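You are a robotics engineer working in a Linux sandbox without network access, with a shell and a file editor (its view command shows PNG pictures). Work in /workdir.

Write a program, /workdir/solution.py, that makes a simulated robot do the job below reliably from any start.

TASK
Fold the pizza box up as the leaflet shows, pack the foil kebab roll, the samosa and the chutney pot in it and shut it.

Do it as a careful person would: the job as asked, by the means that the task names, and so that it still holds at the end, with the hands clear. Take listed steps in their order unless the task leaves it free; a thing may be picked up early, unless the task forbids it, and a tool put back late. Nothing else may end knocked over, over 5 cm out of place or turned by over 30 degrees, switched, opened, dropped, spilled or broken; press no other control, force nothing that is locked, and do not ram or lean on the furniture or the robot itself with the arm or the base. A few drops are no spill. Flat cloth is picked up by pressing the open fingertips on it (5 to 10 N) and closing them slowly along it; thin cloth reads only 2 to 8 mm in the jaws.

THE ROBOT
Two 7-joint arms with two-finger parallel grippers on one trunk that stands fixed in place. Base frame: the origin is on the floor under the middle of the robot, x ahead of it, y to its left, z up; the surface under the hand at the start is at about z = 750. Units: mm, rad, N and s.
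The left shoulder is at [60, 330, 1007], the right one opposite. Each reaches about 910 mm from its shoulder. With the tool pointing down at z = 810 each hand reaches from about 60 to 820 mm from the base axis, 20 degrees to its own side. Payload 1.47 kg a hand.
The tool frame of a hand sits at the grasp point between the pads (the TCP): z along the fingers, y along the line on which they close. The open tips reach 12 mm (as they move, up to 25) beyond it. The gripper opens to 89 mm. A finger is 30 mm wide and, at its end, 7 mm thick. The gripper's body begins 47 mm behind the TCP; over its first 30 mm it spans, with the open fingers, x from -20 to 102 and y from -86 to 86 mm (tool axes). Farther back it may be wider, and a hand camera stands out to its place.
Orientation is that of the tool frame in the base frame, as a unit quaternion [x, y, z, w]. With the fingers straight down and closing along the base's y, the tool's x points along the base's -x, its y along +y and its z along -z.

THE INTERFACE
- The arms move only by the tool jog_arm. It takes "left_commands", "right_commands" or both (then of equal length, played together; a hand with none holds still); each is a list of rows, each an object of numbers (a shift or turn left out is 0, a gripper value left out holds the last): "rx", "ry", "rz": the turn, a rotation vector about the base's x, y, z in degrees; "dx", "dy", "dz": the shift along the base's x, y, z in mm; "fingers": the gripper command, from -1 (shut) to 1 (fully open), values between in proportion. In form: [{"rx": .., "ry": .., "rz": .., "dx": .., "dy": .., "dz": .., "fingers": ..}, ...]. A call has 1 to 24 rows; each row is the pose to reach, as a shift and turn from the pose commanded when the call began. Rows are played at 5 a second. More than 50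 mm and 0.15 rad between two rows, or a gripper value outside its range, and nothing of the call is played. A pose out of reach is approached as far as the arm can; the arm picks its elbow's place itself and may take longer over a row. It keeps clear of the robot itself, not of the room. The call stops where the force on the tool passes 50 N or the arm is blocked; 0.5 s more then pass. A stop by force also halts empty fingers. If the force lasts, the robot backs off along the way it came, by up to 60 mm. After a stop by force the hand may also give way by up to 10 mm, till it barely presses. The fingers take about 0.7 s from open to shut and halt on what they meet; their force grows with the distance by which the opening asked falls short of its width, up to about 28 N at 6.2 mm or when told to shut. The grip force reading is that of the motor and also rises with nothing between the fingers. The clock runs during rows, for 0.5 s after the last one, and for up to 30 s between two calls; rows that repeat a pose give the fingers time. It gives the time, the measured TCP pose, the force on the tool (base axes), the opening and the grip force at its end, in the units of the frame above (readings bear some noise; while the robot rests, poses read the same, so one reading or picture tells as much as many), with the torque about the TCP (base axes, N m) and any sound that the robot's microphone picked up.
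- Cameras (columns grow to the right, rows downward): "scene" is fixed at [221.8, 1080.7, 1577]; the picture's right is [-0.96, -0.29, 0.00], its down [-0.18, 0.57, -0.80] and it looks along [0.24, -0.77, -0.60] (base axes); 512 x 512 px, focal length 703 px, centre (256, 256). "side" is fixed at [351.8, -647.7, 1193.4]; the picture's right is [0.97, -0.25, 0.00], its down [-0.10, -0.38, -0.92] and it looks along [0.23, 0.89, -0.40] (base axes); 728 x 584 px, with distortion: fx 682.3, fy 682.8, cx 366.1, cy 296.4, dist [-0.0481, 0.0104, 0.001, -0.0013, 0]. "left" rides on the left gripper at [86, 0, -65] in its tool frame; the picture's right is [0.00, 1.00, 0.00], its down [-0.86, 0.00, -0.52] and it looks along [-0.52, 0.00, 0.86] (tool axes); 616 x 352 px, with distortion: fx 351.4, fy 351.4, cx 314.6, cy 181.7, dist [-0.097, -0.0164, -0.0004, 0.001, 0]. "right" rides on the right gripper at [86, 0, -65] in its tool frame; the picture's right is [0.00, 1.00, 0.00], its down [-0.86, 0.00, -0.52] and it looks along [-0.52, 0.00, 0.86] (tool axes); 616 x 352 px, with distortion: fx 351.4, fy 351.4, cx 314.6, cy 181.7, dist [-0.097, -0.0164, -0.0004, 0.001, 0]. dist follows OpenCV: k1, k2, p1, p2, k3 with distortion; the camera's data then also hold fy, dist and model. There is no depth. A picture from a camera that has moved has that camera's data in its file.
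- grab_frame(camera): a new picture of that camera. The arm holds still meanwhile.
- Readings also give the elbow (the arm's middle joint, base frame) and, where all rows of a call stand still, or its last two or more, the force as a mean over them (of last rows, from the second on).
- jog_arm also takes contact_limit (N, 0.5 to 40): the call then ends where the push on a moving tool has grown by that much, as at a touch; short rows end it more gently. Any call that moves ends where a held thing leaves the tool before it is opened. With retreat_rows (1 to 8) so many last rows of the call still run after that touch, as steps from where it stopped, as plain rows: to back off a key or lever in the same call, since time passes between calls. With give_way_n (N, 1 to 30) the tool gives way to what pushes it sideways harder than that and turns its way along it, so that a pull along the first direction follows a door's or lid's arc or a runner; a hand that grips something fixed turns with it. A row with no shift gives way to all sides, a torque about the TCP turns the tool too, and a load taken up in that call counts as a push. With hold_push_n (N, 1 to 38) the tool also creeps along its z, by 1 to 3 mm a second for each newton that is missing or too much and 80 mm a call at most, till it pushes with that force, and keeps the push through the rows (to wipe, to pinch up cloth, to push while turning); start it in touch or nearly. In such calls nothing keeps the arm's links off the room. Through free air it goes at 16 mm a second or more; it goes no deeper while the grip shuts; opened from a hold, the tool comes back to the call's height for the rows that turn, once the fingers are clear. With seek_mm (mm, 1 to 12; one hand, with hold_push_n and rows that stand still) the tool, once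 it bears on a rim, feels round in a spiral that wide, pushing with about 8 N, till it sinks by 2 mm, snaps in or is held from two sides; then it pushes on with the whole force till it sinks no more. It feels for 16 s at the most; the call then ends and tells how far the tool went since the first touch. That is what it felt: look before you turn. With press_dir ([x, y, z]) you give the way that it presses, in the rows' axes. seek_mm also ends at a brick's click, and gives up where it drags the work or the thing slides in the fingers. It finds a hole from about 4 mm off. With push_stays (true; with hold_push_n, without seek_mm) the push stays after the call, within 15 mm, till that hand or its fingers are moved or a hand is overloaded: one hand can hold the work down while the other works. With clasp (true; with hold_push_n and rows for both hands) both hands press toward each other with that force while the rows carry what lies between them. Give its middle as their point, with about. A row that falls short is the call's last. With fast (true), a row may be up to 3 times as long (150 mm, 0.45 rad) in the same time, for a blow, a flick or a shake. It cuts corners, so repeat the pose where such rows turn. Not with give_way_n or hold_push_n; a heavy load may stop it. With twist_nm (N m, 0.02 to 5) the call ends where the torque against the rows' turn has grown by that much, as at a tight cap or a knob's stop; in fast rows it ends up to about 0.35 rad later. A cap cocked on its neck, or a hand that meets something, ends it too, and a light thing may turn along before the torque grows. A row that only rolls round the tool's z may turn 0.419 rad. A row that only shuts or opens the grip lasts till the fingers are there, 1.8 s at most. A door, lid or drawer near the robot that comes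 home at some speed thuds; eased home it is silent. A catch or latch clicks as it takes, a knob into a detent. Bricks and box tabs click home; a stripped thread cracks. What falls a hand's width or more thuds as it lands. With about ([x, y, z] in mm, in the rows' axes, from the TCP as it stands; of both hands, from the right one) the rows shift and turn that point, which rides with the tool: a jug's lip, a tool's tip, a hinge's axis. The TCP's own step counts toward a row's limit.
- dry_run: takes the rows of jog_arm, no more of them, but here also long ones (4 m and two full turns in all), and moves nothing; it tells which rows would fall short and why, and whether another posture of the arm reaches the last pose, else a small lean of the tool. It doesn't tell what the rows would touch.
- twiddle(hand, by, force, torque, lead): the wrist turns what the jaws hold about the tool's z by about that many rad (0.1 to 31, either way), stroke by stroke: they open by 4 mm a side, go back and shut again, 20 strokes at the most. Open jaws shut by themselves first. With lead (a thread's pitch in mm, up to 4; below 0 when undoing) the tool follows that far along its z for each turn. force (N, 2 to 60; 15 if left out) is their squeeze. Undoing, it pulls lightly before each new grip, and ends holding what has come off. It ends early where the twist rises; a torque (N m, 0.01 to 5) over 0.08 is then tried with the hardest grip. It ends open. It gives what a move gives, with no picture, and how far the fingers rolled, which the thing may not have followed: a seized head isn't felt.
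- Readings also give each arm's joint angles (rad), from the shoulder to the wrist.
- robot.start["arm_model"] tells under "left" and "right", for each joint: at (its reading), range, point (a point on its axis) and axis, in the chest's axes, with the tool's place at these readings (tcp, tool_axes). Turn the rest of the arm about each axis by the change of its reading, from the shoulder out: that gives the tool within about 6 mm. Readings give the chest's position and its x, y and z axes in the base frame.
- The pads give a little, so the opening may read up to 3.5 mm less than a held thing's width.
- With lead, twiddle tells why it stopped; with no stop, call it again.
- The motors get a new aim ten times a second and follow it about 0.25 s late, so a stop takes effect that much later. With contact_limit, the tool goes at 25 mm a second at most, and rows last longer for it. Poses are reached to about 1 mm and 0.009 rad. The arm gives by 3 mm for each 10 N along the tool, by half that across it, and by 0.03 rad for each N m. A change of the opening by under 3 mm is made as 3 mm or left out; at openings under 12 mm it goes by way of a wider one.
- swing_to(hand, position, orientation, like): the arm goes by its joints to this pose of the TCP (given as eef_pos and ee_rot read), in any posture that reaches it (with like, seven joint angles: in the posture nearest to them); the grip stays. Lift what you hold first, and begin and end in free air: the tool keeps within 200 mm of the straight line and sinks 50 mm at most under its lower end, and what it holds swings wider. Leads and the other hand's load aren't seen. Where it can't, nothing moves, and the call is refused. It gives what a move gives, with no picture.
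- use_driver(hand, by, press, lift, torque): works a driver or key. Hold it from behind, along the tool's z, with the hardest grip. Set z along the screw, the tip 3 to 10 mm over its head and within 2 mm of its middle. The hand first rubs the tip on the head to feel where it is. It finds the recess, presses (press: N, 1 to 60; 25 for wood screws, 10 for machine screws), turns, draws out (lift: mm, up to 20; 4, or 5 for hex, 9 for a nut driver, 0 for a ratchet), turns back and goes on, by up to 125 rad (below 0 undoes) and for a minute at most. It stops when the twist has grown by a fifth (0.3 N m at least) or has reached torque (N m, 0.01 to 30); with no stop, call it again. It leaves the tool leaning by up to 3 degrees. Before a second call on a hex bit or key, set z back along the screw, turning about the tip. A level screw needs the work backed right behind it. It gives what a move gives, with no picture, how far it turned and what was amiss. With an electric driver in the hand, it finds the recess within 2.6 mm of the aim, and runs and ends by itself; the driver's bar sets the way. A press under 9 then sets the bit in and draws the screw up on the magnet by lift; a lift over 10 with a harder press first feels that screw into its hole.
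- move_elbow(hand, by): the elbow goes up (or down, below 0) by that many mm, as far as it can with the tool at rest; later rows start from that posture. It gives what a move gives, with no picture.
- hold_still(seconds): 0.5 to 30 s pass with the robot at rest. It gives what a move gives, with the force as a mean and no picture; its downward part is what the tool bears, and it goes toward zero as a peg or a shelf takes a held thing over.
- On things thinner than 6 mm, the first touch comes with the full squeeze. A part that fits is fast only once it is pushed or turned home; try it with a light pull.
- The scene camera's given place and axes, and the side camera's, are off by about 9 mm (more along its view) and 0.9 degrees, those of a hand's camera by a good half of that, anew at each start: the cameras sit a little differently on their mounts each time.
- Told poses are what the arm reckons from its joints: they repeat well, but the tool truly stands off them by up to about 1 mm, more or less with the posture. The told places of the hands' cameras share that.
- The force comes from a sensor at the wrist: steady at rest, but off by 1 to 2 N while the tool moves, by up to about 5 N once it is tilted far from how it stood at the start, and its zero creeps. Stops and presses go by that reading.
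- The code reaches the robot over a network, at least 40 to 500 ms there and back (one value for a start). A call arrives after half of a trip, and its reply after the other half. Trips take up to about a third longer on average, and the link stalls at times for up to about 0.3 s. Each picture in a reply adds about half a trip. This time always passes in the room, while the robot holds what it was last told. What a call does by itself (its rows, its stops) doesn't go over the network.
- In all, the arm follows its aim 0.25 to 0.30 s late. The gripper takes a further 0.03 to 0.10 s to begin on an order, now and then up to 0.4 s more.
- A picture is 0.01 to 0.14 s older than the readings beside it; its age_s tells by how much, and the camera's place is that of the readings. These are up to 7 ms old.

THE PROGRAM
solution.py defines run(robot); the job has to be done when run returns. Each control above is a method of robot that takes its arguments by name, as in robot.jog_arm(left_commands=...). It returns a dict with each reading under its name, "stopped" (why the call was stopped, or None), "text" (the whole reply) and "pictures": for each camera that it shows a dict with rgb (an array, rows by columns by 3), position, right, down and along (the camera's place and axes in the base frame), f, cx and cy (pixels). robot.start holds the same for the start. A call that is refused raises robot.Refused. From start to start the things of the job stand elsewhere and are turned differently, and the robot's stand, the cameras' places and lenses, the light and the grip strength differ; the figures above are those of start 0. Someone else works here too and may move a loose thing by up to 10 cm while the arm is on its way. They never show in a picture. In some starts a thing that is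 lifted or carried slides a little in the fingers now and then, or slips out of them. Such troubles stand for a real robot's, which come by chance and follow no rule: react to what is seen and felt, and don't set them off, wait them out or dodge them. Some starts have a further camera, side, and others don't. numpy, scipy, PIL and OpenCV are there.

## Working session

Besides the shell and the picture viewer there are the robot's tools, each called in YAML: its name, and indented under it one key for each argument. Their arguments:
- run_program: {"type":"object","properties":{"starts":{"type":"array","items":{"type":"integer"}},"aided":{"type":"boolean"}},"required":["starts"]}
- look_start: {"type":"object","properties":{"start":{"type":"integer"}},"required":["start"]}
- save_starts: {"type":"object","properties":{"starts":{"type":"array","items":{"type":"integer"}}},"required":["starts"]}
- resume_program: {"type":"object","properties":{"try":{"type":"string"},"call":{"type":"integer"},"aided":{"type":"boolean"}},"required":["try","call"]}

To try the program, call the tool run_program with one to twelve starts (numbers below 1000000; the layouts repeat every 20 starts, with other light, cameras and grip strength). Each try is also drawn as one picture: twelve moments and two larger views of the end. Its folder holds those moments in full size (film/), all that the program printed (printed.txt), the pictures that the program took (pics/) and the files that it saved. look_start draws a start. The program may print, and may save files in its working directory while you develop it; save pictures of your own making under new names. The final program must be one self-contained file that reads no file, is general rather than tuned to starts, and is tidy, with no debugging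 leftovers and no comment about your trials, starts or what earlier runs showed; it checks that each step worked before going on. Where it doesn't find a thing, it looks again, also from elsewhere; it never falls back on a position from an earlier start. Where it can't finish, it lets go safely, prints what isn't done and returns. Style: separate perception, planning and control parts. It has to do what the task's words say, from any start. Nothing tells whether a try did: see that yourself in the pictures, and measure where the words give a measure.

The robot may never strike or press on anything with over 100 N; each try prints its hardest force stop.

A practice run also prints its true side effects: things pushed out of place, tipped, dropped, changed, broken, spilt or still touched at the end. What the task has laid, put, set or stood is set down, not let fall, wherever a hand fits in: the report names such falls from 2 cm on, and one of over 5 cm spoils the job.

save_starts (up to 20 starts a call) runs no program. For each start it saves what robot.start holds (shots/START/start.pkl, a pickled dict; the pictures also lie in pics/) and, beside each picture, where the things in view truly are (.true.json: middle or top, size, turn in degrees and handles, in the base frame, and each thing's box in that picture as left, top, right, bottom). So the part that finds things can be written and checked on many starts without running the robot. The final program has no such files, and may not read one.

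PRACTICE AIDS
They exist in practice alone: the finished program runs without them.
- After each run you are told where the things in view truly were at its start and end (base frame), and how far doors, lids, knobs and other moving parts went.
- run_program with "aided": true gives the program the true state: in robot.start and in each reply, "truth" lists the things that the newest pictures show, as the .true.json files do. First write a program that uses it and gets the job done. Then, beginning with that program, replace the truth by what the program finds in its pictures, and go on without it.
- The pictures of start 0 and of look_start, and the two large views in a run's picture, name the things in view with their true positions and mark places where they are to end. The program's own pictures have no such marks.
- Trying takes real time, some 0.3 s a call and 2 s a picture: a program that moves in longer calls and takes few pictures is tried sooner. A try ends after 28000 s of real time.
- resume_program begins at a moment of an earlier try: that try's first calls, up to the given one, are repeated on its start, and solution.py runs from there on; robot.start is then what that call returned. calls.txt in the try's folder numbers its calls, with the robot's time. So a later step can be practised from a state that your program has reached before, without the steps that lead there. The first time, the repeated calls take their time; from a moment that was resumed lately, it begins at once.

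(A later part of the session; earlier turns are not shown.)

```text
Setback in the step 'pack the samosa': stopped in row 8 (left hand): the force on the tool changed by as much as was asked; the commanded pose now lies on the row's line, as far along as the tool got
Not done: pack the samosa; pack the chutney pot; shut the lid

start 145: the program ran to its end; ended at 1004 s after 592 calls; force stops 0; side effects: none; picture: runs/123_start145/film.png
truly, at the start (base frame, mm): pizza box middle [582.0, 154.0, 751.0], turned 32.0 degrees; foil kebab roll middle [801.0, 7.0, 764.0], turned -83.0 degrees; pizza box inside top [581.0, 155.0, 753.0], turned 32.0 degrees; samosa middle [788.0, 146.0, 764.0], turned 152.0 degrees; chutney pot middle [665.0, -122.0, 764.0], turned -65.0 degrees; pizza box left back ear middle [416.0, 194.0, 751.0], turned to 0.0 degrees (shut 90.0, open 0.0); pizza box back wall middle [516.0, 258.0, 751.0], turned to 0.0 degrees (shut 90.0, open 0.0); pizza box left lid wing middle [359.0, 303.0, 751.0], turned to 0.0 degrees (shut 90.0, open 0.0); pizza box left side middle [482.0, 91.0, 751.0], turned to 0.0 degrees (shut 90.0, open 0.0); pizza box lid middle [452.0, 358.0, 751.0], turned to 0.0 degrees (shut 90.0, open 0.0); pizza box right back ear middle [616.0, 321.0, 751.0], turned to 0.0 degrees (shut 90.0, open 0.0); pizza box right lid wing middle [542.0, 419.0, 751.0], turned to 0.0 degrees (shut 90.0, open 0.0); pizza box lid flap middle [392.0, 454.0, 751.0], turned to 0.0 degrees (shut 90.0, open 0.0); pizza box right side middle [681.0, 217.0, 751.0], turned to -0.0 degrees (shut 90.0, open 0.0); toothpick holder middle [479.0, -211.0, 764.0], turned -46.0 degrees; pizza box left front ear middle [547.0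, -13.0, 751.0], turned to -0.0 degrees (shut 90.0, open 0.0)
truly, at the end (base frame, mm): pizza box middle [527.0, 89.0, 751.0], turned 25.0 degrees; foil kebab roll middle [559.0, 125.0, 767.0], turned -62.0 degrees; pizza box inside top [526.0, 91.0, 753.0], turned 25.0 degrees; samosa middle [481.0, 113.0, 767.0], turned -123.0 degrees; chutney pot middle [504.0, 52.0, 767.0], turned -99.0 degrees; holder cap middle [455.0, -234.0, 764.0], turned -49.0 degrees; toothpick holder middle [479.0, -211.0, 764.0], turned -46.0 degrees; pizza box left back ear middle [431.0, 147.0, 778.0], turned to 89.9 degrees (shut 90.0, open 0.0); curry plate middle [496.0, -367.0, 764.0], turned -50.0 degrees; pizza box back wall middle [486.0, 176.0, 778.0], turned to 90.3 degrees (shut 90.0, open 0.0); pizza box right back ear middle [543.0, 200.0, 778.0], turned to 89.9 degrees (shut 90.0, open 0.0); jug lid middle [682.0, -452.0, 970.0], turned 28.0 degrees; pizza box lid middle [525.0, 93.0, 802.0], turned to 91.2 degrees (shut 90.0, open 0.0); pizza box left lid wing middle [447.0, 53.0, 781.0], turned to 88.0 degrees (shut 90.0, open 0.0); pizza box left side middle [444.0, 50.0, 778.0], turned to 89.9 degrees (shut 90.0, open 0.0); pizza box left front ear middle [511.0, -22.0, 778.0], turned to 89.6 degrees (shut 90.0, open 0.0)
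truly, parts that move: pizza box left back ear turns from 90 (shut) to 0 (open) degrees: 0 at the start, -76.6 to 153.7 on the way, 89.9 at the end; pizza box back wall turns from 90 (shut) to 0 (open) degrees: 0 at the start, -0.3 to 90.4 on the way, 90.3 at the end; pizza box left lid wing turns from 90 (shut) to 0 (open) degrees: 0 at the start, -1 to 93.7 on the way, 88 at the end; pizza box left side turns from 90 (shut) to 0 (open) degrees: 0 at the start, 0 to 160.5 on the way, 89.9 at the end; pizza box lid turns from 90 (shut) to 0 (open) degrees: 0 at the start, -1.1 to 91.2 on the way, 91.2 at the end; pizza box right back ear turns from 90 (shut) to 0 (open) degrees: 0 at the start, -76.2 to 150.6 on the way, 89.9 at the end; pizza box right lid wing turns from 90 (shut) to 0 (open) degrees: 0 at the start, 0 to 96.2 on the way, 88 at the end; pizza box lid flap turns from 90 (shut) to 0 (open) degrees: 0 at the start, 0 to 170.8 on the way, 98.3 at the end
The box is packed and shut.

start 146: the program ran to its end; ended at 1016 s after 593 calls; force stops 0; side effects: none; picture: runs/123_start146/film.png
truly, at the start (base frame, mm): pizza box middle [527.0, 32.0, 751.0], turned 14.0 degrees; foil kebab roll middle [728.0, 12.0, 764.0], turned -98.0 degrees; pizza box inside top [527.0, 33.0, 753.0], turned 14.0 degrees; samosa middle [704.0, 226.0, 764.0], turned 115.0 degrees; chutney pot middle [712.0, -145.0, 764.0], turned -79.0 degrees; pizza box left front ear middle [441.0, -115.0, 751.0], turned to -0.0 degrees (shut 90.0, open 0.0); toothpick holder middle [429.0, -211.0, 764.0], turned -46.0 degrees; pizza box back wall middle [498.0, 151.0, 751.0], turned to 0.0 degrees (shut 90.0, open 0.0); pizza box lid middle [471.0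, 266.0, 751.0], turned to 0.0 degrees (shut 90.0, open 0.0); holder cap middle [404.0, -234.0, 764.0], turned -49.0 degrees; pizza box right lid wing middle [575.0, 295.0, 751.0], turned to 0.0 degrees (shut 90.0, open 0.0); pizza box right back ear middle [613.0, 178.0, 751.0], turned to 0.0 degrees (shut 90.0, open 0.0); pizza box front wall middle [556.0, -88.0, 751.0], turned to -0.0 degrees (shut 90.0, open 0.0); pizza box wall top middle [563.0, -117.0, 751.0], turned to -0.0 degrees (shut 90.0, open 0.0); pizza box inner wall middle [570.0, -146.0, 751.0], turned to -0.0 degrees (shut 90.0, open 0.0); pizza box left lid wing middle [365.0, 244.0, 751.0], turned to 0.0 degrees (shut 90.0, open 0.0)
truly, at the end (base frame, mm): pizza box middle [471.0, 0.0, 751.0], turned 12.0 degrees; foil kebab roll middle [506.0, 27.0, 767.0], turned -78.0 degrees; pizza box inside top [471.0, 2.0, 753.0], turned 12.0 degrees; samosa middle [423.0, 37.0, 767.0], turned 102.0 degrees; chutney pot middle [443.0, -29.0, 767.0], turned -127.0 degrees; holder cap middle [404.0, -234.0, 764.0], turned -49.0 degrees; toothpick holder middle [429.0, -211.0, 764.0], turned -46.0 degrees; curry plate middle [446.0, -367.0, 764.0], turned -50.0 degrees; pizza box left front ear middle [430.0, -104.0, 778.0], turned to 89.6 degrees (shut 90.0, open 0.0); jug lid middle [632.0, -452.0, 970.0], turned 28.0 degrees; pizza box wall top middle [491.0, -91.0, 804.0], turned to 93.7 degrees (shut 90.0, open 0.0); pizza box front wall middle [492.0, -95.0, 778.0], turned to 89.5 degrees (shut 90.0, open 0.0); pizza box inner wall middle [490.0, -88.0, 778.0], turned to 85.6 degrees (shut 90.0, open 0.0); pizza box lid flap middle [489.0, -81.0, 776.0], turned to 99.0 degrees (shut 90.0, open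 0.0); pizza box left side middle [382.0, -19.0, 778.0], turned to 89.9 degrees (shut 90.0, open 0.0); pizza box left lid wing middle [385.0, -17.0, 780.0], turned to 88.0 degrees (shut 90.0, open 0.0)
truly, parts that move: pizza box left front ear turns from 90 (shut) to 0 (open) degrees: -0 at the start, -76.3 to 151.9 on the way, 89.6 at the end; pizza box back wall turns from 90 (shut) to 0 (open) degrees: 0 at the start, -0.3 to 90.5 on the way, 90.5 at the end; pizza box lid turns from 90 (shut) to 0 (open) degrees: 0 at the start, -1.4 to 91.7 on the way, 91.7 at the end; pizza box right lid wing turns from 90 (shut) to 0 (open) degrees: 0 at the start, 0 to 98.1 on the way, 88 at the end; pizza box right back ear turns from 90 (shut) to 0 (open) degrees: 0 at the start, -76.8 to 151.6 on the way, 90 at the end; pizza box front wall turns from 90 (shut) to 0 (open) degrees: -0 at the start, -0 to 90.6 on the way, 89.5 at the end; pizza box wall top turns from 90 (shut) to 0 (open) degrees: -0 at the start, -0 to 97.2 on the way, 93.7 at the end; pizza box inner wall turns from 90 (shut) to 0 (open) degrees: -0 at the start, -0 to 110 on the way, 85.6 at the end
The box is packed and shut.

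start 147: the program ran to its end; ended at 1055 s after 636 calls; force stops 0; side effects: none; picture: runs/123_start147/film.png
truly, at the start (base frame, mm): pizza box middle [552.0, -64.0, 751.0], turned 18.0 degrees; foil kebab roll middle [738.0, -29.0, 764.0], turned -84.0 degrees; pizza box inside top [551.0, -62.0, 753.0], turned 18.0 degrees; samosa middle [740.0, 75.0, 764.0], turned 151.0 degrees; chutney pot middle [747.0, -170.0, 764.0], turned -68.0 degrees; pizza box lid middle [478.0, 166.0, 751.0], turned to 0.0 degrees (shut 90.0, open 0.0); pizza box left lid wing middle [374.0, 136.0, 751.0], turned to 0.0 degrees (shut 90.0, open 0.0); pizza box back wall middle [514.0, 53.0, 751.0], turned to 0.0 degrees (shut 90.0, open 0.0); pizza box lid flap middle [444.0, 274.0, 751.0], turned to 0.0 degrees (shut 90.0, open 0.0); pizza box left back ear middle [402.0, 17.0, 751.0], turned to 0.0 degrees (shut 90.0, open 0.0); pizza box right lid wing middle [580.0, 202.0, 751.0], turned to 0.0 degrees (shut 90.0, open 0.0); toothpick holder middle [429.0, -311.0, 764.0], turned -46.0 degrees; pizza box left front ear middle [476.0, -217.0, 751.0], turned to -0.0 degrees (shut 90.0, open 0.0); holder cap middle [404.0, -334.0, 764.0], turned -49.0 degrees; pizza box right back ear middle [627.0, 89.0, 751.0], turned to 0.0 degrees (shut 90.0, open 0.0); pizza box left side middle [439.0, -100.0, 751.0], turned to 0.0 degrees (shut 90.0, open 0.0)
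truly, at the end (base frame, mm): pizza box middle [471.0, -1.0, 751.0], turned 13.0 degrees; foil kebab roll middle [505.0, 24.0, 767.0], turned -77.0 degrees; pizza box inside top [470.0, 1.0, 753.0], turned 13.0 degrees; samosa middle [421.0, 34.0, 767.0], turned 103.0 degrees; chutney pot middle [439.0, -35.0, 767.0], turned -175.0 degrees; holder cap middle [404.0, -334.0, 764.0], turned -49.0 degrees; toothpick holder middle [429.0, -311.0, 764.0], turned -46.0 degrees; pizza box left front ear middle [431.0, -106.0, 778.0], turned to 89.6 degrees (shut 90.0, open 0.0); pizza box wall top middle [492.0, -92.0, 804.0], turned to 93.6 degrees (shut 90.0, open 0.0); pizza box front wall middle [493.0, -95.0, 778.0], turned to 89.5 degrees (shut 90.0, open 0.0); pizza box inner wall middle [491.0, -88.0, 778.0], turned to 85.6 degrees (shut 90.0, open 0.0); pizza box lid flap middle [489.0, -81.0, 776.0], turned to 98.8 degrees (shut 90.0, open 0.0); curry plate middle [446.0, -467.0, 764.0], turned -50.0 degrees; pizza box left side middle [381.0, -22.0, 778.0], turned to 89.9 degrees (shut 90.0, open 0.0); pizza box left lid wing middle [385.0, -19.0, 780.0], turned to 88.0 degrees (shut 90.0, open 0.0); pizza box left back ear middle [389.0, 75.0, 778.0], turned to 90.0 degrees (shut 90.0, open 0.0)
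truly, parts that move: pizza box lid turns from 90 (shut) to 0 (open) degrees: 0 at the start, -1.1 to 91.6 on the way, 91.6 at the end; pizza box left lid wing turns from 90 (shut) to 0 (open) degrees: 0 at the start, 0 to 94.6 on the way, 88 at the end; pizza box back wall turns from 90 (shut) to 0 (open) degrees: 0 at the start, -0.1 to 90.5 on the way, 90.5 at the end; pizza box lid flap turns from 90 (shut) to 0 (open) degrees: 0 at the start, 0 to 171 on the way, 98.8 at the end; pizza box left back ear turns from 90 (shut) to 0 (open) degrees: 0 at the start, -74.1 to 153.3 on the way, 90 at the end; pizza box right lid wing turns from 90 (shut) to 0 (open) degrees: 0 at the start, 0 to 94.8 on the way, 88 at the end; pizza box left front ear turns from 90 (shut) to 0 (open) degrees: -0 at the start, -74.1 to 152.6 on the way, 89.6 at the end; pizza box right back ear turns from 90 (shut) to 0 (open) degrees: 0 at the start, -76 to 153.5 on the way, 90 at the end
The box is packed and shut.
```

```bash
cd /workdir; ls runs/123_start139 runs/123_start139/pics | tail -60; tail -75 runs/123_start139/calls.txt | cut -c1-220
```

```text
504_left.json
504_left.png
515_left.json
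515_left.png
517_left.json
517_left.png
519_left.json
519_left.png
535_left.json
535_left.png
536_right.json
536_right.png
539_left.json
539_left.png
540_right.json
540_right.png
543_left.json
543_left.png
544_right.json
544_right.png
547_left.json
547_left.png
549_left.json
549_left.png
563_left.json
563_left.png
564_right.json
564_right.png
567_left.json
567_left.png
568_right.json
568_right.png
571_left.json
571_left.png
572_right.json
572_right.png
575_right.json
575_right.png
577_right.json
577_right.png
591_left.json
591_left.png
592_right.json
592_right.png
595_left.json
595_left.png
596_right.json
596_right.png
599_left.json
599_left.png
600_right.json
600_right.png
603_left.json
603_left.png
605_left.json
605_left.png
607_left.json
607_left.png
609_left.json
609_left.png
487 917.8 s swing_to
488 918.0 s grab_frame
489 918.4 s grab_frame
490 924.2 s swing_to
491 928.0 s swing_to
492 928.2 s grab_frame
493 930.0 s jog_arm
494 930.3 s grab_frame
495 931.8 s jog_arm
496 934.5 s jog_arm
497 935.5 s jog_arm
498 936.9 s jog_arm
499 938.3 s jog_arm
500 940.4 s jog_arm
501 941.6 s jog_arm
502 943.0 s jog_arm
503 945.9 s swing_to
504 947.3 s jog_arm
505 950.0 s swing_to
506 955.4 s swing_to
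507 955.6 s grab_frame
508 956.0 s grab_frame
509 959.5 s swing_to
510 964.1 s swing_to
511 964.3 s grab_frame
512 964.7 s grab_frame
513 967.1 s swing_to
514 969.4 s swing_to
515 969.7 s grab_frame
516 970.0 s grab_frame
517 976.0 s swing_to
518 980.0 s swing_to
519 980.2 s grab_frame
520 982.1 s jog_arm
521 982.4 s grab_frame
522 983.8 s jog_arm
523 986.6 s jog_arm
524 988.1 s jog_arm
525 989.3 s jog_arm
526 990.7 s jog_arm
527 992.0 s jog_arm
528 993.2 s jog_arm
529 994.8 s jog_arm
530 998.2 s swing_to
531 999.6 s jog_arm
532 1002.3 s swing_to
533 1007.6 s swing_to
534 1007.8 s grab_frame
535 1008.2 s grab_frame
536 1011.7 s swing_to
537 1016.3 s swing_to
538 1016.6 s grab_frame
539 1016.9 s grab_frame
540 1019.4 s swing_to
541 1021.6 s swing_to
542 1021.9 s grab_frame
543 1022.3 s grab_frame
544 1028.2 s swing_to
545 1031.8 s swing_to
546 1032.0 s grab_frame
547 1034.0 s jog_arm
548 1034.3 s grab_frame
549 1035.9 s jog_arm
550 1036.1 s grab_frame
551 1037.7 s jog_arm
552 1038.0 s grab_frame
553 1039.4 s jog_arm
554 1042.3 s jog_arm
555 1043.3 s jog_arm
556 1044.5 s jog_arm
557 1046.0 s jog_arm
558 1047.4 s jog_arm
559 1048.6 s jog_arm
560 1050.0 s jog_arm
561 1053.0 s swing_to
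```

```bash
cd /workdir && grep -n "class FoodHandler" -A175 solution.py
```

```text
1643:class FoodHandler:
1644-    """One hand taking a food up with a light squeeze, carrying it and setting it down."""
1645-
1646-    FIRM, EMPTY = 2.0, 0.4      # the squeezes above which a hold is firm, and under which there is none
1647-    BEAR = 3.5                  # the push on a food's top with which it is slid
1648-
1649-    def __init__(self, rig, hand, kind):
1650-        self.rig, self.hand, self.kind = rig, hand, kind
1651-        self.holds = list(kind.holds)
1652-
1653-    def tighten(self):
1654-        """Close the jaws until the hold is firm, but no farther than the food bears."""
1655-        while self.holds and self.rig.squeeze(self.hand) < self.FIRM:
1656-            self.rig.set_gap(self.hand, self.holds.pop(0))
1657-        if self.rig.squeeze(self.hand) < self.EMPTY:
1658-            self.rig.laden = False
1659-            raise Setback(f"the {self.kind.name} is not in the fingers")
1660-
1661-    def pick(self, take):
1662-        rig, hand, wide = self.rig, self.hand, self.kind.wide
1663-        rig.move(hand, take.pose(wide, back=55), gap=wide)
1664-        rig.move(hand, take.pose(wide, back=5), step=6, contact_limit=4)
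1665-        rig.move(hand, take.pose(self.kind.grip), gap=self.kind.grip + 10)
1666-        rig.set_gap(hand, self.holds.pop(0))
1667-        self.tighten()
1668-        rig.laden = True
1669-        self.carry(take, 12, back=3, step=6)
1670-
1671-    def carry(self, grip, lift, back=0.0, **options):
1672-        """Move with the food, taking a firmer hold wherever it shifts in the fingers."""
1673-        for _ in range(5):
1674-            try:
1675-                self.rig.move(self.hand, grip.pose(self.kind.grip, lift, back), **options)
1676-                return self.tighten()
1677-            except Slip:
1678-                self.rig.wait(0.5)
1679-                self.tighten()
1680-        raise Setback(f"the {self.kind.name} keeps slipping")
1681-
1682-    def carry_along(self, grips, height):
1683-        """Carry the food over the places of these grips."""
1684-        for grip in grips:
1685-            back = 0 if grip is grips[-1] else 15
1686-            self.carry(grip, height + back * grip.axes[2, 2], back, step=25)
1687-
1688-    def set_down(self, put):
1689-        """Lower the food until it bears, let go and draw the hand out."""
1690-        rig, hand = self.rig, self.hand
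1691-        self.carry(put, 16, step=12, contact_limit=4)
1692-        zero = rig.force(hand)
1693-        rig.laden = False
1694-        for lift in np.arange(13.5, -2, -2.5):
1695-            rig.move(hand, put.pose(self.kind.grip, lift))
1696-            if (rig.force(hand) - zero)[2] > 1.8:
1697-                break
1698-        rig.set_gap(hand, self.kind.width + 12)
1699-        rig.move(hand, put.pose(self.kind.grip, lift, back=40), step=12)
1700-        rig.move(hand, put.hover(self.kind.grip))
1701-
1702-    def slide(self, press, shift):
1703-        """Slide the food with the shut fingertips on its top; one that stands on edge tips over flat."""
1704-        rig, hand = self.rig, self.hand
1705-        highest = 2 * FOOD_HEIGHT + 8       # one food may lie on another
1706-        rig.lower(hand, press.pose(0, highest))
1707-        zero = rig.force(hand)
1708-
1709-        def lack():
1710-            return self.BEAR - (rig.force(hand) - zero)[2]
1711-
1712-        for _ in np.arange(FOOD_HEIGHT - 12, highest, 1.5):
1713-            if lack() < 1:
1714-                break
1715-            rig.shift(hand, -1.5 * UP)
1716-        count = int(norm(shift) / 7) + 1
1717-        for _ in range(count):
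1718-            rig.shift(hand, shift / count - UP * np.clip(lack() / 3.3, -1.5, 1), step=4)
1719-            if norm(rig.force(hand) - zero) > 2 * self.BEAR:
1720-                break
1721-        rig.shift(hand, 40 * UP, step=10)
1722-
1723-
1724-# ======================================================================================
1725-# The job
1726-# ======================================================================================
1727-
1728-class Job:
1729-    """The leaflet's steps, the packing and the shutting. A step that fails is tried anew."""
1730-
1731-    TRIES = 4
1732-
1733-    def __init__(self, robot):
1734-        self.rig = Rig(robot)
1735-        self.watch = Watch(self.rig)
1736-        self.retries = 0        # how often the step at hand has failed
1737-        self.shunned = []       # places of the box at which an arm did not get to the work of this step
1738-        self.packed = set()     # the foods that are to stay as they lie in the box
1739-
1740-    @property
1741-    def box(self):
1742-        return self.watch.box
1743-
1744-    @property
1745-    def planner(self):
1746-        return Planner(self.rig.arms, self.watch.table, self.shunned)
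1747-
1748-    def steps(self):
1749-        return [("find the blank and the foods", self.watch.survey),
1750-                ("fold one side up", self.fold_first_side),
1751-                ("fold the other side up", self.fold_second_side),
1752-                *((f"fold the {end} ears in", partial(self.fold_ears, end)) for end in END_PINS),
1753-                ("stand the front wall up and roll it over", self.roll_front),
1754-                *((f"fold the lid's {fold.name} up", partial(self.fold_flap, fold, LID_WORK)) for fold in LID_FLAPS),
1755-                ("raise the lid", self.raise_lid),
1756-                *((f"pack the {kind.name}", partial(self.pack, KINDS[:i + 1])) for i, kind in enumerate(KINDS)),
1757-                ("shut the lid", self.shut_lid)]
1758-
1759-    def carry_out(self):
1760-        steps = self.steps()
1761-        while steps and self.attempt(*steps[0]):
1762-            steps.pop(0)
1763-        self.withdraw()
1764-        print("Not done: " + "; ".join(title for title, _ in steps) if steps else "The box is packed and shut.")
1765-
1766-    def attempt(self, title, step):
1767-        self.shunned.clear()
1768-        for count in range(self.TRIES):
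1769-            self.retries = count
1770-            try:
1771-                if count and self.watch.table:
1772-                    self.withdraw()
1773-                    self.watch.find_again()
1774-                step()
1775-                return True
1776-            except Setback as setback:
1777-                print(f"Setback in the step '{title}': {setback}")
1778-                if isinstance(setback, OutOfReach):
1779-                    self.shunned.append(self.box)
1780-        return False
1781-
1782-    def withdraw(self):
1783-        """Let go of whatever is held or pressed, and take both hands clear."""
1784-        self.rig.laden = False
1785-        for hand in sorted(HANDS, key=self.rig.pressing.__contains__):
1786-            for action in (self.rig.unpin, self.rig.let_go, partial(self.rig.rise, height=self.rig.CLEAR)):
1787-                with suppress(Setback):
1788-                    action(hand)
1789-        for hand in (*HANDS, "left"):
1790-            with suppress(Setback):
1791-                self.rig.park(hand)
1792-
1793-    def take_by_wall(self, side, goal=None):
1794-        """Grip a side wall, which sets it upright; at wish, slide the box by it to a goal."""
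1795-        rig, low, high = self.rig, wall_spot(side), wall_spot(side, HOVER)
1796-        rig.bring({low.hand: high.pose(self.box)})
1797-        self.watch.follow(self.watch.views(low.hand))
1798-        rig.set_gap(low.hand, 36)
1799-        rig.lower(low.hand, low.pose(self.box))
1800-        rig.grip_card(low.hand)
1801-        if goal:
1802-            rig.move(low.hand, *map(low.pose, self.planner.route(self.box, goal)), step=15)
1803-            self.watch.box = replace(goal, folds=self.box.folds)
1804-        self.watch.box = self.box.folded({f"{side} side": 90})
1805-        rig.set_gap(low.hand, 30)
1806-        rig.move(low.hand, high.pose(self.box))
1807-        rig.set_gap(low.hand, 0)
1808-        self.watch.follow(self.watch.views(low.hand))
1809-
1810-    def standing_sides(self):
1811-        return [side for side in HANDS if self.box.fold(f"{side} side") > 79]
1812-
1813-    def settle_box(self, work):
1814-        """Slide the box to where the hands can do this work."""
1815-        for _ in range(3):
1816-            goal = self.planner.place(self.box, work)
1817-            if goal is self.box:
1818-                return
```

```bash
cd /workdir && grep -n "def pack" -A90 solution.py
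```

```text
1976:    def pack(self, kinds):
1977-        """Put those of the foods into the box that are not in it yet, and see that they all lie there."""
1978-        watch = self.watch
1979-        for kind in kinds:
1980-            if kind.name not in watch.foods:
1981-                raise Setback(f"the {kind.name} was not found")
1982-            # A food that fell into the box is taken up and set down anew, unless that keeps failing.
1983-            if self.retries == self.TRIES - 1 and watch.foods[kind.name].lies_in(self.box):
1984-                self.packed.add(kind.name)
1985-            if kind.name not in self.packed or not watch.foods[kind.name].lies_in(self.box):
1986-                if not any(food.within_walls(self.box) for food in watch.foods.values()):
1987-                    self.settle_box(CLASP_WORK)
1988-                self.make_room(kind)
1989-                self.transfer(kind)
1990-        lookout = Spot("left", (0, 15, HOVER), -90)
1991-        self.rig.bring({lookout.hand: lookout.pose(self.box)})
1992-        views = watch.views(lookout.hand)
1993-        watch.follow(views)
1994-        for kind in kinds:
1995-            food = watch.spot_food(kind, views, self.box.origin, 75)
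1996-            if food is None or not food.lies_in(self.box):
1997-                raise Setback(f"the {kind.name} does not lie in the box")
1998-
1999-    def others(self, kind):
2000-        return [food for food in self.watch.foods.values() if food.kind is not kind]
2001-
2002-    def make_room(self, kind):
2003-        """Slide a food that is hard to grip, or that has fallen into the box, to where it is easier."""
2004-        rig, watch = self.rig, self.watch
2005-        fallen = watch.foods[kind.name].within_walls(self.box)
2006-        for _ in range(4):
2007-            slide = self.planner.slide(watch.foods[kind.name], self.box, self.others(kind), fallen)
2008-            if slide is None:
2009-                return
2010-            press, shift = slide
2011-            rig.bring({press.hand: press.hover(0)})
2012-            food = watch.spot_food(kind, watch.views(press.hand), press.point, 125)
2013-            if food and norm(food.centre - press.point) < 15:
2014-                fallen, point = False, food.centre + 4 * unit(shift)
2015-                if food.within_walls(self.box):
2016-                    point = self.box.clear_of_rim(point)
2017-                FoodHandler(rig, press.hand, kind).slide(replace(press, point=point), shift)
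2018-                rig.move(press.hand, press.hover(0))
2019-                watch.spot_food(kind, watch.views(press.hand), press.point + shift, 60)
2020-
2021-    def transfer(self, kind):
2022-        """Carry a food into the box; if anything is in the way, put it back."""
2023-        self.packed.discard(kind.name)
2024-        take, put = self.close_in(kind)
2025-        way, height = self.planner.carriage(take, put, self.box)
2026-        handler = FoodHandler(self.rig, take.hand, kind)
2027-        try:
2028-            handler.pick(take)
2029-            handler.carry_along(way, height)
2030-            if self.watch.follow(self.watch.views(OTHER[take.hand])) > 12:
2031-                raise Setback("the box has been moved")
2032-            handler.set_down(put)
2033-            self.packed.add(kind.name)
2034-        except Setback:
2035-            if self.rig.laden:
2036-                self.rig.rise(take.hand, put.pose(kind.grip, height)[0][2])
2037-                handler.carry_along([take], height)
2038-                handler.set_down(take)
2039-            raise
2040-
2041-    def close_in(self, kind):
2042-        """Bring an open hand over a food, looking from afar and then from near, and plan its transfer."""
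2043-        rig, watch = self.rig, self.watch
2044-        others, gap = self.others(kind), kind.wide
2045-        take, put = self.planner.transfer(watch.foods[kind.name], self.box, others)
2046-        low = False
2047-        for _ in range(8):
2048-            if low:
2049-                rig.move(take.hand, take.pose(gap, back=55), gap=gap)
2050-            else:
2051-                rig.bring({take.hand: take.hover(gap)})
2052-            food = watch.spot_food(kind, watch.views(take.hand), take.point, 25 if low else 125)
2053-            if food is None and not low:
2054-                break
2055-            if food is None:
2056-                low = False
2057-                continue
2058-            before = take
2059-            take, put = self.planner.transfer(food, self.box, others, like=take)
2060-            steady = take.hand == before.hand and norm(turn_between(take.axes, before.axes)) < 0.3
2061-            if low and steady and norm(take.point - before.point) < 8:
2062-                return take, put
2063-            low = steady and norm(take.point - before.point) < 40
2064-        raise Setback(f"the {kind.name} was lost from sight")
2065-
2066-    def shut_lid(self):
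```

```bash
cd /workdir && sed -n 455,490p runs/123_start139/calls.txt | cut -c1-200; ls runs/123_start139; cat runs/123_start139/printed.txt; grep -n "class Kind" -A45 solution.py
```

```text
455 860.3 s jog_arm
456 861.7 s jog_arm
457 865.2 s jog_arm
458 866.6 s jog_arm
459 868.3 s jog_arm
460 869.7 s jog_arm
461 869.9 s grab_frame
462 872.8 s swing_to
463 873.0 s grab_frame
464 875.8 s jog_arm
465 876.0 s grab_frame
466 877.5 s jog_arm
467 880.2 s jog_arm
468 881.8 s jog_arm
469 883.1 s jog_arm
470 884.5 s jog_arm
471 885.9 s jog_arm
472 887.6 s jog_arm
473 888.8 s hold_still
474 890.0 s jog_arm
475 891.4 s jog_arm
476 894.3 s swing_to
477 895.6 s jog_arm
478 898.4 s swing_to
479 903.7 s swing_to
480 903.9 s grab_frame
481 904.3 s grab_frame
482 907.8 s swing_to
483 912.4 s swing_to
484 912.6 s grab_frame
485 913.0 s grab_frame
486 915.5 s swing_to
487 917.8 s swing_to
488 918.0 s grab_frame
489 918.4 s grab_frame
490 924.2 s swing_to
calls.txt
film
film.png
pics
printed.txt
solution.py
Setback in the step 'pack the foil kebab roll': the foil kebab roll is not in the fingers
Setback in the step 'pack the foil kebab roll': the foil kebab roll is not in the fingers
Setback in the step 'pack the foil kebab roll': the foil kebab roll is not in the fingers
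Setback in the step 'pack the foil kebab roll': the foil kebab roll is not in the fingers
Not done: pack the foil kebab roll; pack the samosa; pack the chutney pot; shut the lid
663:class Kind:
664-    """A sort of food. It is gripped along its own y, where it has the given width."""
665-    name: str
666-    outline: np.ndarray
667-    width: float
668-    period: float       # the turn after which it looks the same
669-    grip_step: float    # the turn between two ways to grip it
670-    look: object
671-    look_height: float
672-    holds: tuple        # the openings at which the jaws may hold it, the gentlest first
673-    berth: tuple        # its place in the box
674-
675-    @property
676-    def wide(self):
677-        """The opening with which the jaws come down on it."""
678-        return self.width + 22
679-
680-    @property
681-    def grip(self):
682-        return self.holds[0]
683-
684-
685-FOOD_HEIGHT = 29.0
686-KINDS = (
687-    Kind("foil kebab roll", rounded(block((-44, 44), (-9, 9), [0]), 9), width=36, period=180, grip_step=180,
688-         look=foil_look, look_height=24, holds=(30.5,), berth=(38, 20)),
689-    Kind("samosa", rounded([(-22, -12.7, 0), (22, -12.7, 0), (0, 25.4, 0)], 5.5), width=49, period=120, grip_step=60,
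690-         look=pastry_look, look_height=14, holds=(45.8, 42.7), berth=(-35, 45)),
691-    Kind("chutney pot", rounded([(0, 0, 0)], 25.5), width=51, period=15, grip_step=30,
692-         look=pot_look, look_height=26, holds=(46,), berth=(-35, -25)),
693-)
694-
695-
696-@dataclass
697-class Food:
698-    kind: Kind
699-    centre: np.ndarray
700-    yaw: float
701-    score: float = 1.0
702-
703-    def outline(self):
704-        return self.centre + self.kind.outline @ turn(UP, self.yaw).T
705-
706-    def cloud(self):
707-        rim = along_outline(self.outline(), 6)[0]
708-        return np.vstack([rim, (rim + self.centre) / 2]) + UP * FOOD_HEIGHT
```

View /workdir/runs/123_start139/film.png

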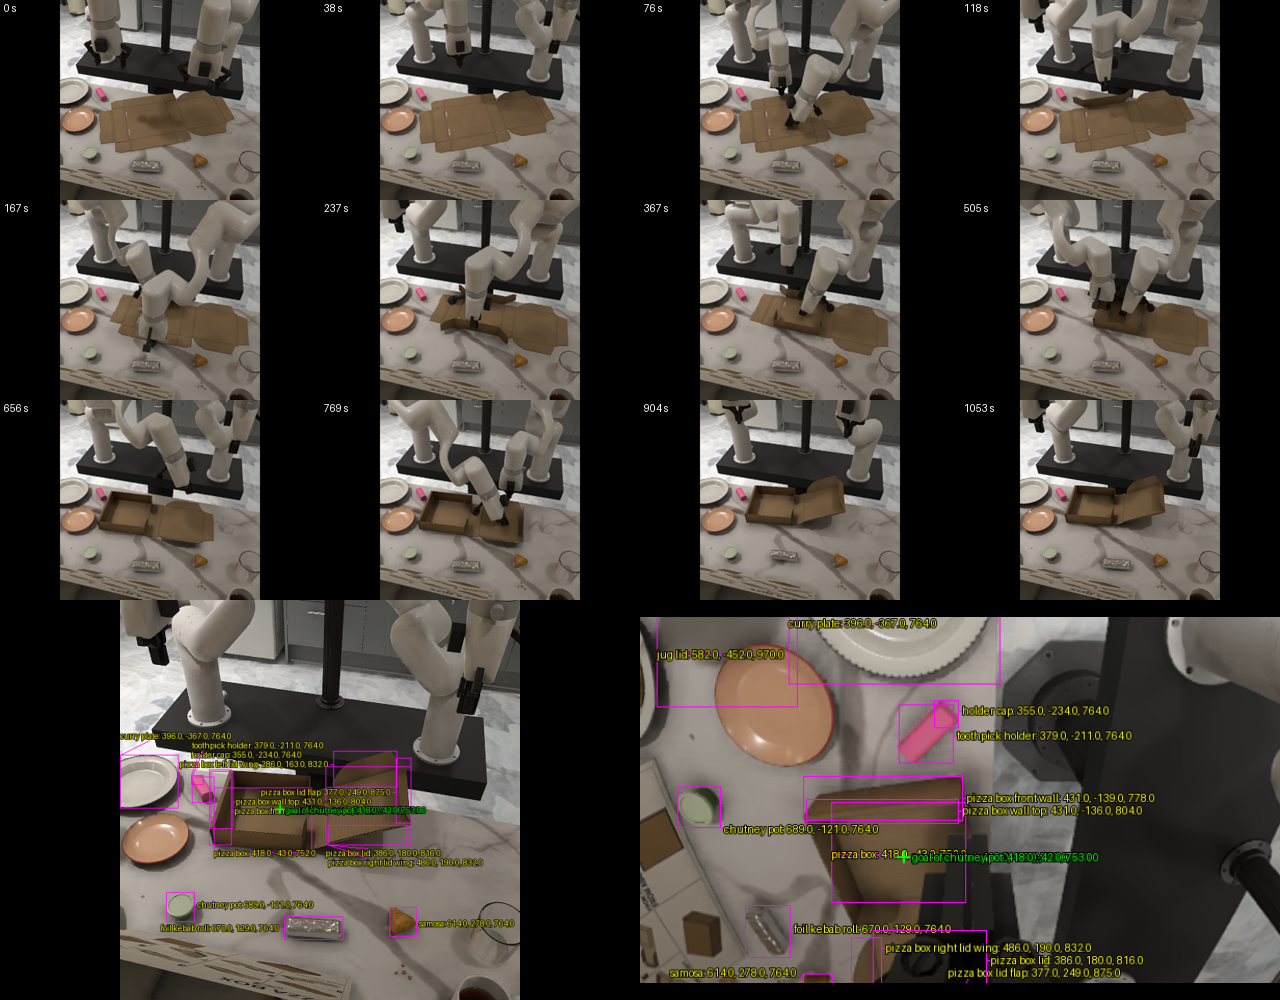

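```bash
cd /workdir && cat build.py; cat dev_tail.py; cat lg.sh; cat mkx.py; grep -n "def squeeze" -B2 -A22 solution.py; grep -n "def set_gap" -A25 solution.py
```

```text
"""build.py final | build.py [key=value ...]  (steps=range(..), tries=, true_food=1, resume=RUN:stepindex)"""
import glob,sys,pickle,zlib,base64
src=''.join(open(f).read() for f in sorted(glob.glob('/workdir/src/*.py')))
if sys.argv[1:]!=['final']:
    opt={}
    for a in sys.argv[1:]:
        k,v=a.split('=',1)
        if k=='resume':
            r,i=v.split(':'); st=pickle.load(open(glob.glob(f'/workdir/runs/{r}*/dev.pkl')[0],'rb'))['states']
            t=[k for k in st if i in k][0]; opt['state']=base64.b64encode(zlib.compress(st[t])).decode(); print(t,'call',pickle.loads(st[t])['calls'])
        else:
            opt[k]=eval(v); opt[k]=list(opt[k]) if isinstance(opt[k],range) else opt[k]
    src+=f'\nOPT = {opt!r}\n'+open('/workdir/dev_tail.py').read()
    if opt.get('exp'): src+=open(f"/workdir/{opt['exp']}.py").read()
compile(src,'solution.py','exec'); open('/workdir/solution.py','w').write(src); print(src.count('\n'),'lines')


# ---- development tail: logging against the truth ----
import pickle, time, traceback, zlib, base64
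np.set_printoptions(precision=1, suppress=True, linewidth=200)
DEV = dict(calls=0, truth={}, shots=[], step='', log=open('log.txt', 'w'))
SHORT = {'left side': 'ls', 'right side': 'rs', 'left front ear': 'lfe', 'right front ear': 'rfe', 'left back ear': 'lbe', 'right back ear': 'rbe',
         'front wall': 'fw', 'wall top': 'wt', 'inner wall': 'iw', 'back wall': 'bw', 'lid': 'l', 'flap': 'lf', 'left wing': 'llw', 'right wing': 'rlw'}
def tname(n): return 'pizza box ' + {'flap': 'lid flap', 'left wing': 'left lid wing', 'right wing': 'right lid wing'}.get(n, n)
def log(*a): print(*a, file=DEV['log'], flush=True)
def tfolds(): return {n: DEV['truth'][tname(n)].get('now') for n in SHORT if tname(n) in DEV['truth']}
def tstate():
    b = DEV['truth'].get('pizza box', {})
    return f"[{b.get('centre')} {b.get('yaw')} " + ' '.join(f"{SHORT[n]}={v:.0f}" for n, v in tfolds().items() if v is not None and abs(v) > .5) + ']'
_call = Rig.call
def call(self, control, **a):
    DEV['calls'] += 1
    try: r = _call(self, control, **a)
    except Setback as e:
        log('  #', DEV['calls'], 'REFUSED', str(e)[:200]); raise
    t = r.get('truth')
    if t: DEV['truth'].update({x['name']: x for x in (t['things'] if isinstance(t, dict) else t)})
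    if control not in ('grab_frame', 'dry_run'):
        hs = [h for h in HANDS if h + '_commands' in a or a.get('hand') == h]
        held = [f"({h[0]} F{vec(*r[h+'_ft_force'])})" for h in self.pressing if h not in hs]
        extra = [l for l in r['text'].split('\n') if not l.startswith(('left_', 'right_', 'chest', 't:', 'left joints', 'right joints', 'stops so far'))]
        log('  #', DEV['calls'], round(r['t'], 1), control[:4], *[f"{h[0]} {vec(*r[h+'_eef_pos'])} F{vec(*r[h+'_ft_force'])} g{r[h+'_finger_gap']}/{r[h+'_gripper_force']}" for h in hs], *held, tstate(), *[e[:150] for e in extra])
    return r
Rig.call = call
_shot = Watch.shot
def shot(self, hand, picture=None):
    s = _shot(self, hand, picture); pic = {**s[1], 'rgb': cv2.imencode('.webp', s[1]['rgb'], [cv2.IMWRITE_WEBP_QUALITY, 101])[1]}
    DEV['shots'].append(dict(n=DEV['calls'], step=DEV['step'], shot=(s[0], pic, *s[2:]), box=(self.box.x, self.box.y, self.box.yaw, dict(self.box.folds)), loose=list(self.loose), truth=dict(DEV['truth'])))
    return s
Watch.shot = shot
_fit = fit_box
def fit_box(views, box, *a, **k):
    b, q = _fit(views, box, *a, **k); t = DEV['truth'].get('pizza box'); tf = tfolds()
    err = f"err {b.x-t['centre'][0]:.1f} {b.y-t['centre'][1]:.1f} {b.yaw-t['yaw']:.1f}" if t else f'{b.x:.1f} {b.y:.1f} {b.yaw:.1f}'
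    log(f"FIT {len(DEV['shots'])-1} q={q:.2f} {err}", *[f"{SHORT[n]}={b.fold(n):.0f}/{tf.get(n)}" for n in (a[0] if a else ())])
    return b, q
_food = find_food
def find_food(kind, views, *a):
    f = _food(kind, views, *a); t = DEV['truth'].get(kind.name)
    log(f"FOOD {len(DEV['shots'])-1} {kind.name} s={f.score:.2f} {f.centre[:2]} {f.yaw:.0f}", t and (t['centre'], t['yaw'], t['tilt']))
    if t and OPT.get('true_food'):
        yaw = t['yaw'] + 90 * (kind.name == 'samosa')
        return Food(kind, vec(*t['centre'][:2], TABLE) - (kind.name == 'samosa') * 6.3 * turn(UP, yaw)[:, 1], yaw)
    return f
def state(job):
    w = job.watch; t = w.table
    return dict(cams={h: (c.white, c.offset) for h, c in w.cameras.items()}, box=(w.box.x, w.box.y, w.box.yaw, w.box.folds), loose=w.loose,
                foods={n: (f.centre, f.yaw) for n, f in w.foods.items()}, aim=job.rig.aim,
                table=t and (t.edge, np.uint8(t.to_clutter == 0), np.uint8(t.to_things == 0)), arm=DEV['arm'], calls=DEV['calls'])
def restore(job, s):
    w = job.watch; K = {k.name: k for k in KINDS}
    w.cameras = {h: Camera(*c) for h, c in s['cams'].items()}; w.box = Box(*s['box']); w.loose = s['loose']
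    w.foods = {n: Food(K[n], *f) for n, f in s['foods'].items()}; job.rig.aim = s['aim']
    t = w.table = Table.__new__(Table); t.chart = Chart((150, -600), (950, 800), 2.5); t.edge = s['table'][0]; DEV['calls'] = s['calls']
    t.to_clutter, t.to_things = (np.float32(ndimage.distance_transform_edt(m == 0) * 2.5) for m in s['table'][1:])
_attempt = Job.attempt
def attempt(self, title, step):
    DEV['step'] = title; DEV.setdefault('states', {})[title] = pickle.dumps(state(self))
    log('STEP', title, 'call', DEV['calls'], 'cpu', round(time.process_time()))
    def logged():
        try: step()
        except Setback as e:
            log('SETBACK', e, 'line', [f.lineno for f in traceback.extract_tb(e.__traceback__)], [f.name for f in traceback.extract_tb(e.__traceback__)]); raise
    ok = _attempt(self, title, logged); log('DONE' if ok else 'FAILED', title, tstate()); return ok
Job.attempt = attempt
def run(robot):
    s = OPT.get('state') and pickle.loads(zlib.decompress(base64.b64decode(OPT['state'])))
    if s: robot.start.update(s['arm'])
    DEV['arm'] = {k: robot.start[k] for k in ('arm_model', 'chest position')}
    job = Job(robot); Job.TRIES = OPT.get('tries', Job.TRIES); steps = job.steps()
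    if s: restore(job, s); job.packed = {n for n, f in job.watch.foods.items() if f.lies_in(job.box)}
    if OPT.get('after_drop'):
        job.rig.aim = {h: job.rig.pose(h) for h in HANDS}; DEV['calls'] = OPT['after_drop']; pack = job.pack; first = []
        def failing(kinds):
            if not first: first.append(1); raise Setback('test drop')
            pack(kinds)
        job.pack = failing; steps = Job.steps(job)
    job.steps = lambda: [steps[i] for i in OPT.get('steps', range(len(steps)))]
    if OPT.get('nosettle'): job.settle_box = lambda stage: None
    try: (experiment if OPT.get('exp') else Job.carry_out)(job)
    finally: pickle.dump(dict(shots=DEV['shots'], states=DEV.get('states'), cams=state(job)['cams']), open('dev.pkl', 'wb'))
if OPT.get('drop'):
    _along = FoodHandler.carry_along; DROPPED = set()
    def carry_along(self, grips, height):
        name = self.kind.name
        if name in DROPPED or len(grips) < 3: return _along(self, grips, height)
        DROPPED.add(name); rng = np.random.default_rng(int(abs(self.rig.reading['t'] * 1000)))
        back = rng.uniform(0, 150); way = grips[1].point - grips[2].point
        at = replace(grips[2], point=grips[2].point + unit(way) * back)
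        _along(self, [grips[0], grips[1], at] if back < norm(way) else [grips[0], at], height)
        log('DROPPING', name, round(back)); self.rig.laden = False; self.rig.set_gap(self.hand, self.kind.width + 10); self.rig.wait(1)
        raise Setback('test drop')
    FoodHandler.carry_along = carry_along

if OPT.get('let_slip') is not None:
    _trim = Watch.trim; TRIMS = []
    def trim(self, views):
        _trim(self, views); TRIMS.append(1)
        if len(TRIMS) == OPT['let_slip']: raise Setback('test stop')
    Watch.trim = trim
#!/bin/bash
# lg.sh run 'from' 'to' [width]
sed -n "/$2/,/$3/p" runs/$1/log.txt | sed -E 's/ (ls|rs|lfe|rfe|lbe|rbe)=(8[3-9]|9[0-2])//g; s/ fw=(89|90|91) wt=9[0-9] iw=8[0-9]//; s/, 75[0-2].0\]/]/; s/\.0([],\ ])/\1/g; s/ jog_//; s/  +/ /g; s/; the commanded pose.*//' | cut -c1-${4:-200}
import sys
open('solution.py','w').write('''
import numpy as np
from scipy.spatial.transform import Rotation
def run(robot):
    PLAN=%s; hand='right'; rng=np.random.default_rng(%s); PRE=%s
    R=Rotation.from_quat(robot.start[hand+'_ee_rot']).as_matrix(); y=R[:,1]*[1,1,0]; x=R[:,0]*[1,1,0]; off=0
    if PRE:
        for rows in PRE: r=robot.jog_arm(**{hand+'_commands':rows})
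        print(r[hand+'_eef_pos'],r[hand+'_ft_force'])
    def go(g,d=0):
        rows=[dict(dx=float(y[0]*d),dy=float(y[1]*d),fingers=2*a/88.8-1) for a in np.atleast_1d(g)]
        if len(rows)>1:
            for i,row in enumerate(rows): row['dz']=0.3*(i+1)
        if g is steps[0]: rows[0]['dz']=-0.3*sum(np.size(s) for s in steps[1:] if np.size(s)>1)*(len(G)>0)
        return robot.jog_arm(**{hand+'_commands':rows})
    low=0
    for steps,n in PLAN:
        out=[]; G=[]
        for i in range(n):
            new=rng.uniform(-1,1); r=go(steps[0],new-off); off=new; t=''
            for g in steps[1:]:
                t0=r['t']; r=go(g); t+='!' if r['stopped'] else ''
            dt=r['t']-t0; a=r[hand+'_finger_gap'],r[hand+'_gripper_force']; r=robot.hold_still(seconds=0.5)
            g,f=r[hand+'_finger_gap'],r[hand+'_gripper_force']; G.append((*a,g,f,dt))
            weak=f<0.6*(34.0-g)
            if t or a[1]>6 or f>6 or weak or i<4: out.append(f"{i}:{t}{a[0]}/{a[1]}({dt:.1f})>{g}/{f}")
            low=low+1 if weak else 0
            if low>2: break
        print(steps,len(G),np.percentile(G,[5,25,50,75,95],axis=0).T.round(1).tolist(),' '.join(out[:4]+['..']+out[4:][-14:]),len(out))
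        if low>2: break
    go(50)
'''%(sys.argv[1],sys.argv[2] if len(sys.argv)>2 else 0,sys.argv[3] if len(sys.argv)>3 else None))
1149-        return self.reading[f"{hand}_finger_gap"]
1150-
1151:    def squeeze(self, hand):
1152-        return self.reading[f"{hand}_gripper_force"]
1153-
1154-    def joints(self, hand):
1155-        return vec(*self.reading[f"{hand}_joint angles"])
1156-
1157-    def outward(self, hand):
1158-        """The level way from the shoulder. As the joints give, a push down skids this way, and the reverse."""
1159-        return unit((self.aim[hand][0] - self.arms[hand].shoulder) * [1, 1, 0])
1160-
1161-    def call(self, control, **arguments):
1162-        try:
1163-            return getattr(self.robot, control)(**arguments)
1164-        except self.robot.Refused as refusal:
1165-            raise OutOfReach(f"{control} was refused: {refusal}") from None
1166-
1167-    def act(self, control, **arguments):
1168-        self.reading = self.call(control, **arguments)
1169-        self.clicks += self.reading["text"].count("click")
1170-
1171-    def wait(self, seconds):
1172-        self.act("hold_still", seconds=seconds)
1173-
1239:    def set_gap(self, hand, gap):
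1240-        self.play({hand: [self.aim[hand]]}, gap)
1241-
1242-    def grip_card(self, hand):
1243-        self.set_gap(hand, 0)
1244-        if not 1.2 < self.gap(hand) < 6:
1245-            raise Setback("the card is not in the fingers")
1246-
1247-    def let_go(self, hand):
1248-        """Unless the jaws are shut on nothing, open them until they are well clear of what they hold."""
1249-        touching = self.gap(hand) > 1.2
1250-        while touching and self.gap(hand) < OPEN - 4:
1251-            before, touching = self.gap(hand), self.squeeze(hand) > 1
1252-            self.set_gap(hand, before + 14)
1253-            touching = touching and self.gap(hand) > before + 5
1254-
1255-    def rise(self, hand, height, gap=None):
1256-        if self.aim[hand][0][2] < height - 1:
1257-            self.shift(hand, UP * (height - self.aim[hand][0][2]), gap=gap)
1258-
1259-    def swing(self, hand, pose):
1260-        """Go by the joints to a pose, arriving in a posture with room to work."""
1261-        joints = self.arms[hand].posture(*pose)
1262-        if joints is None:
1263-            raise OutOfReach(f"the {hand} hand cannot reach {pose[0].round()}")
1264-        self.act("swing_to", hand=hand, position=pose[0].tolist(), like=joints.tolist(),
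```

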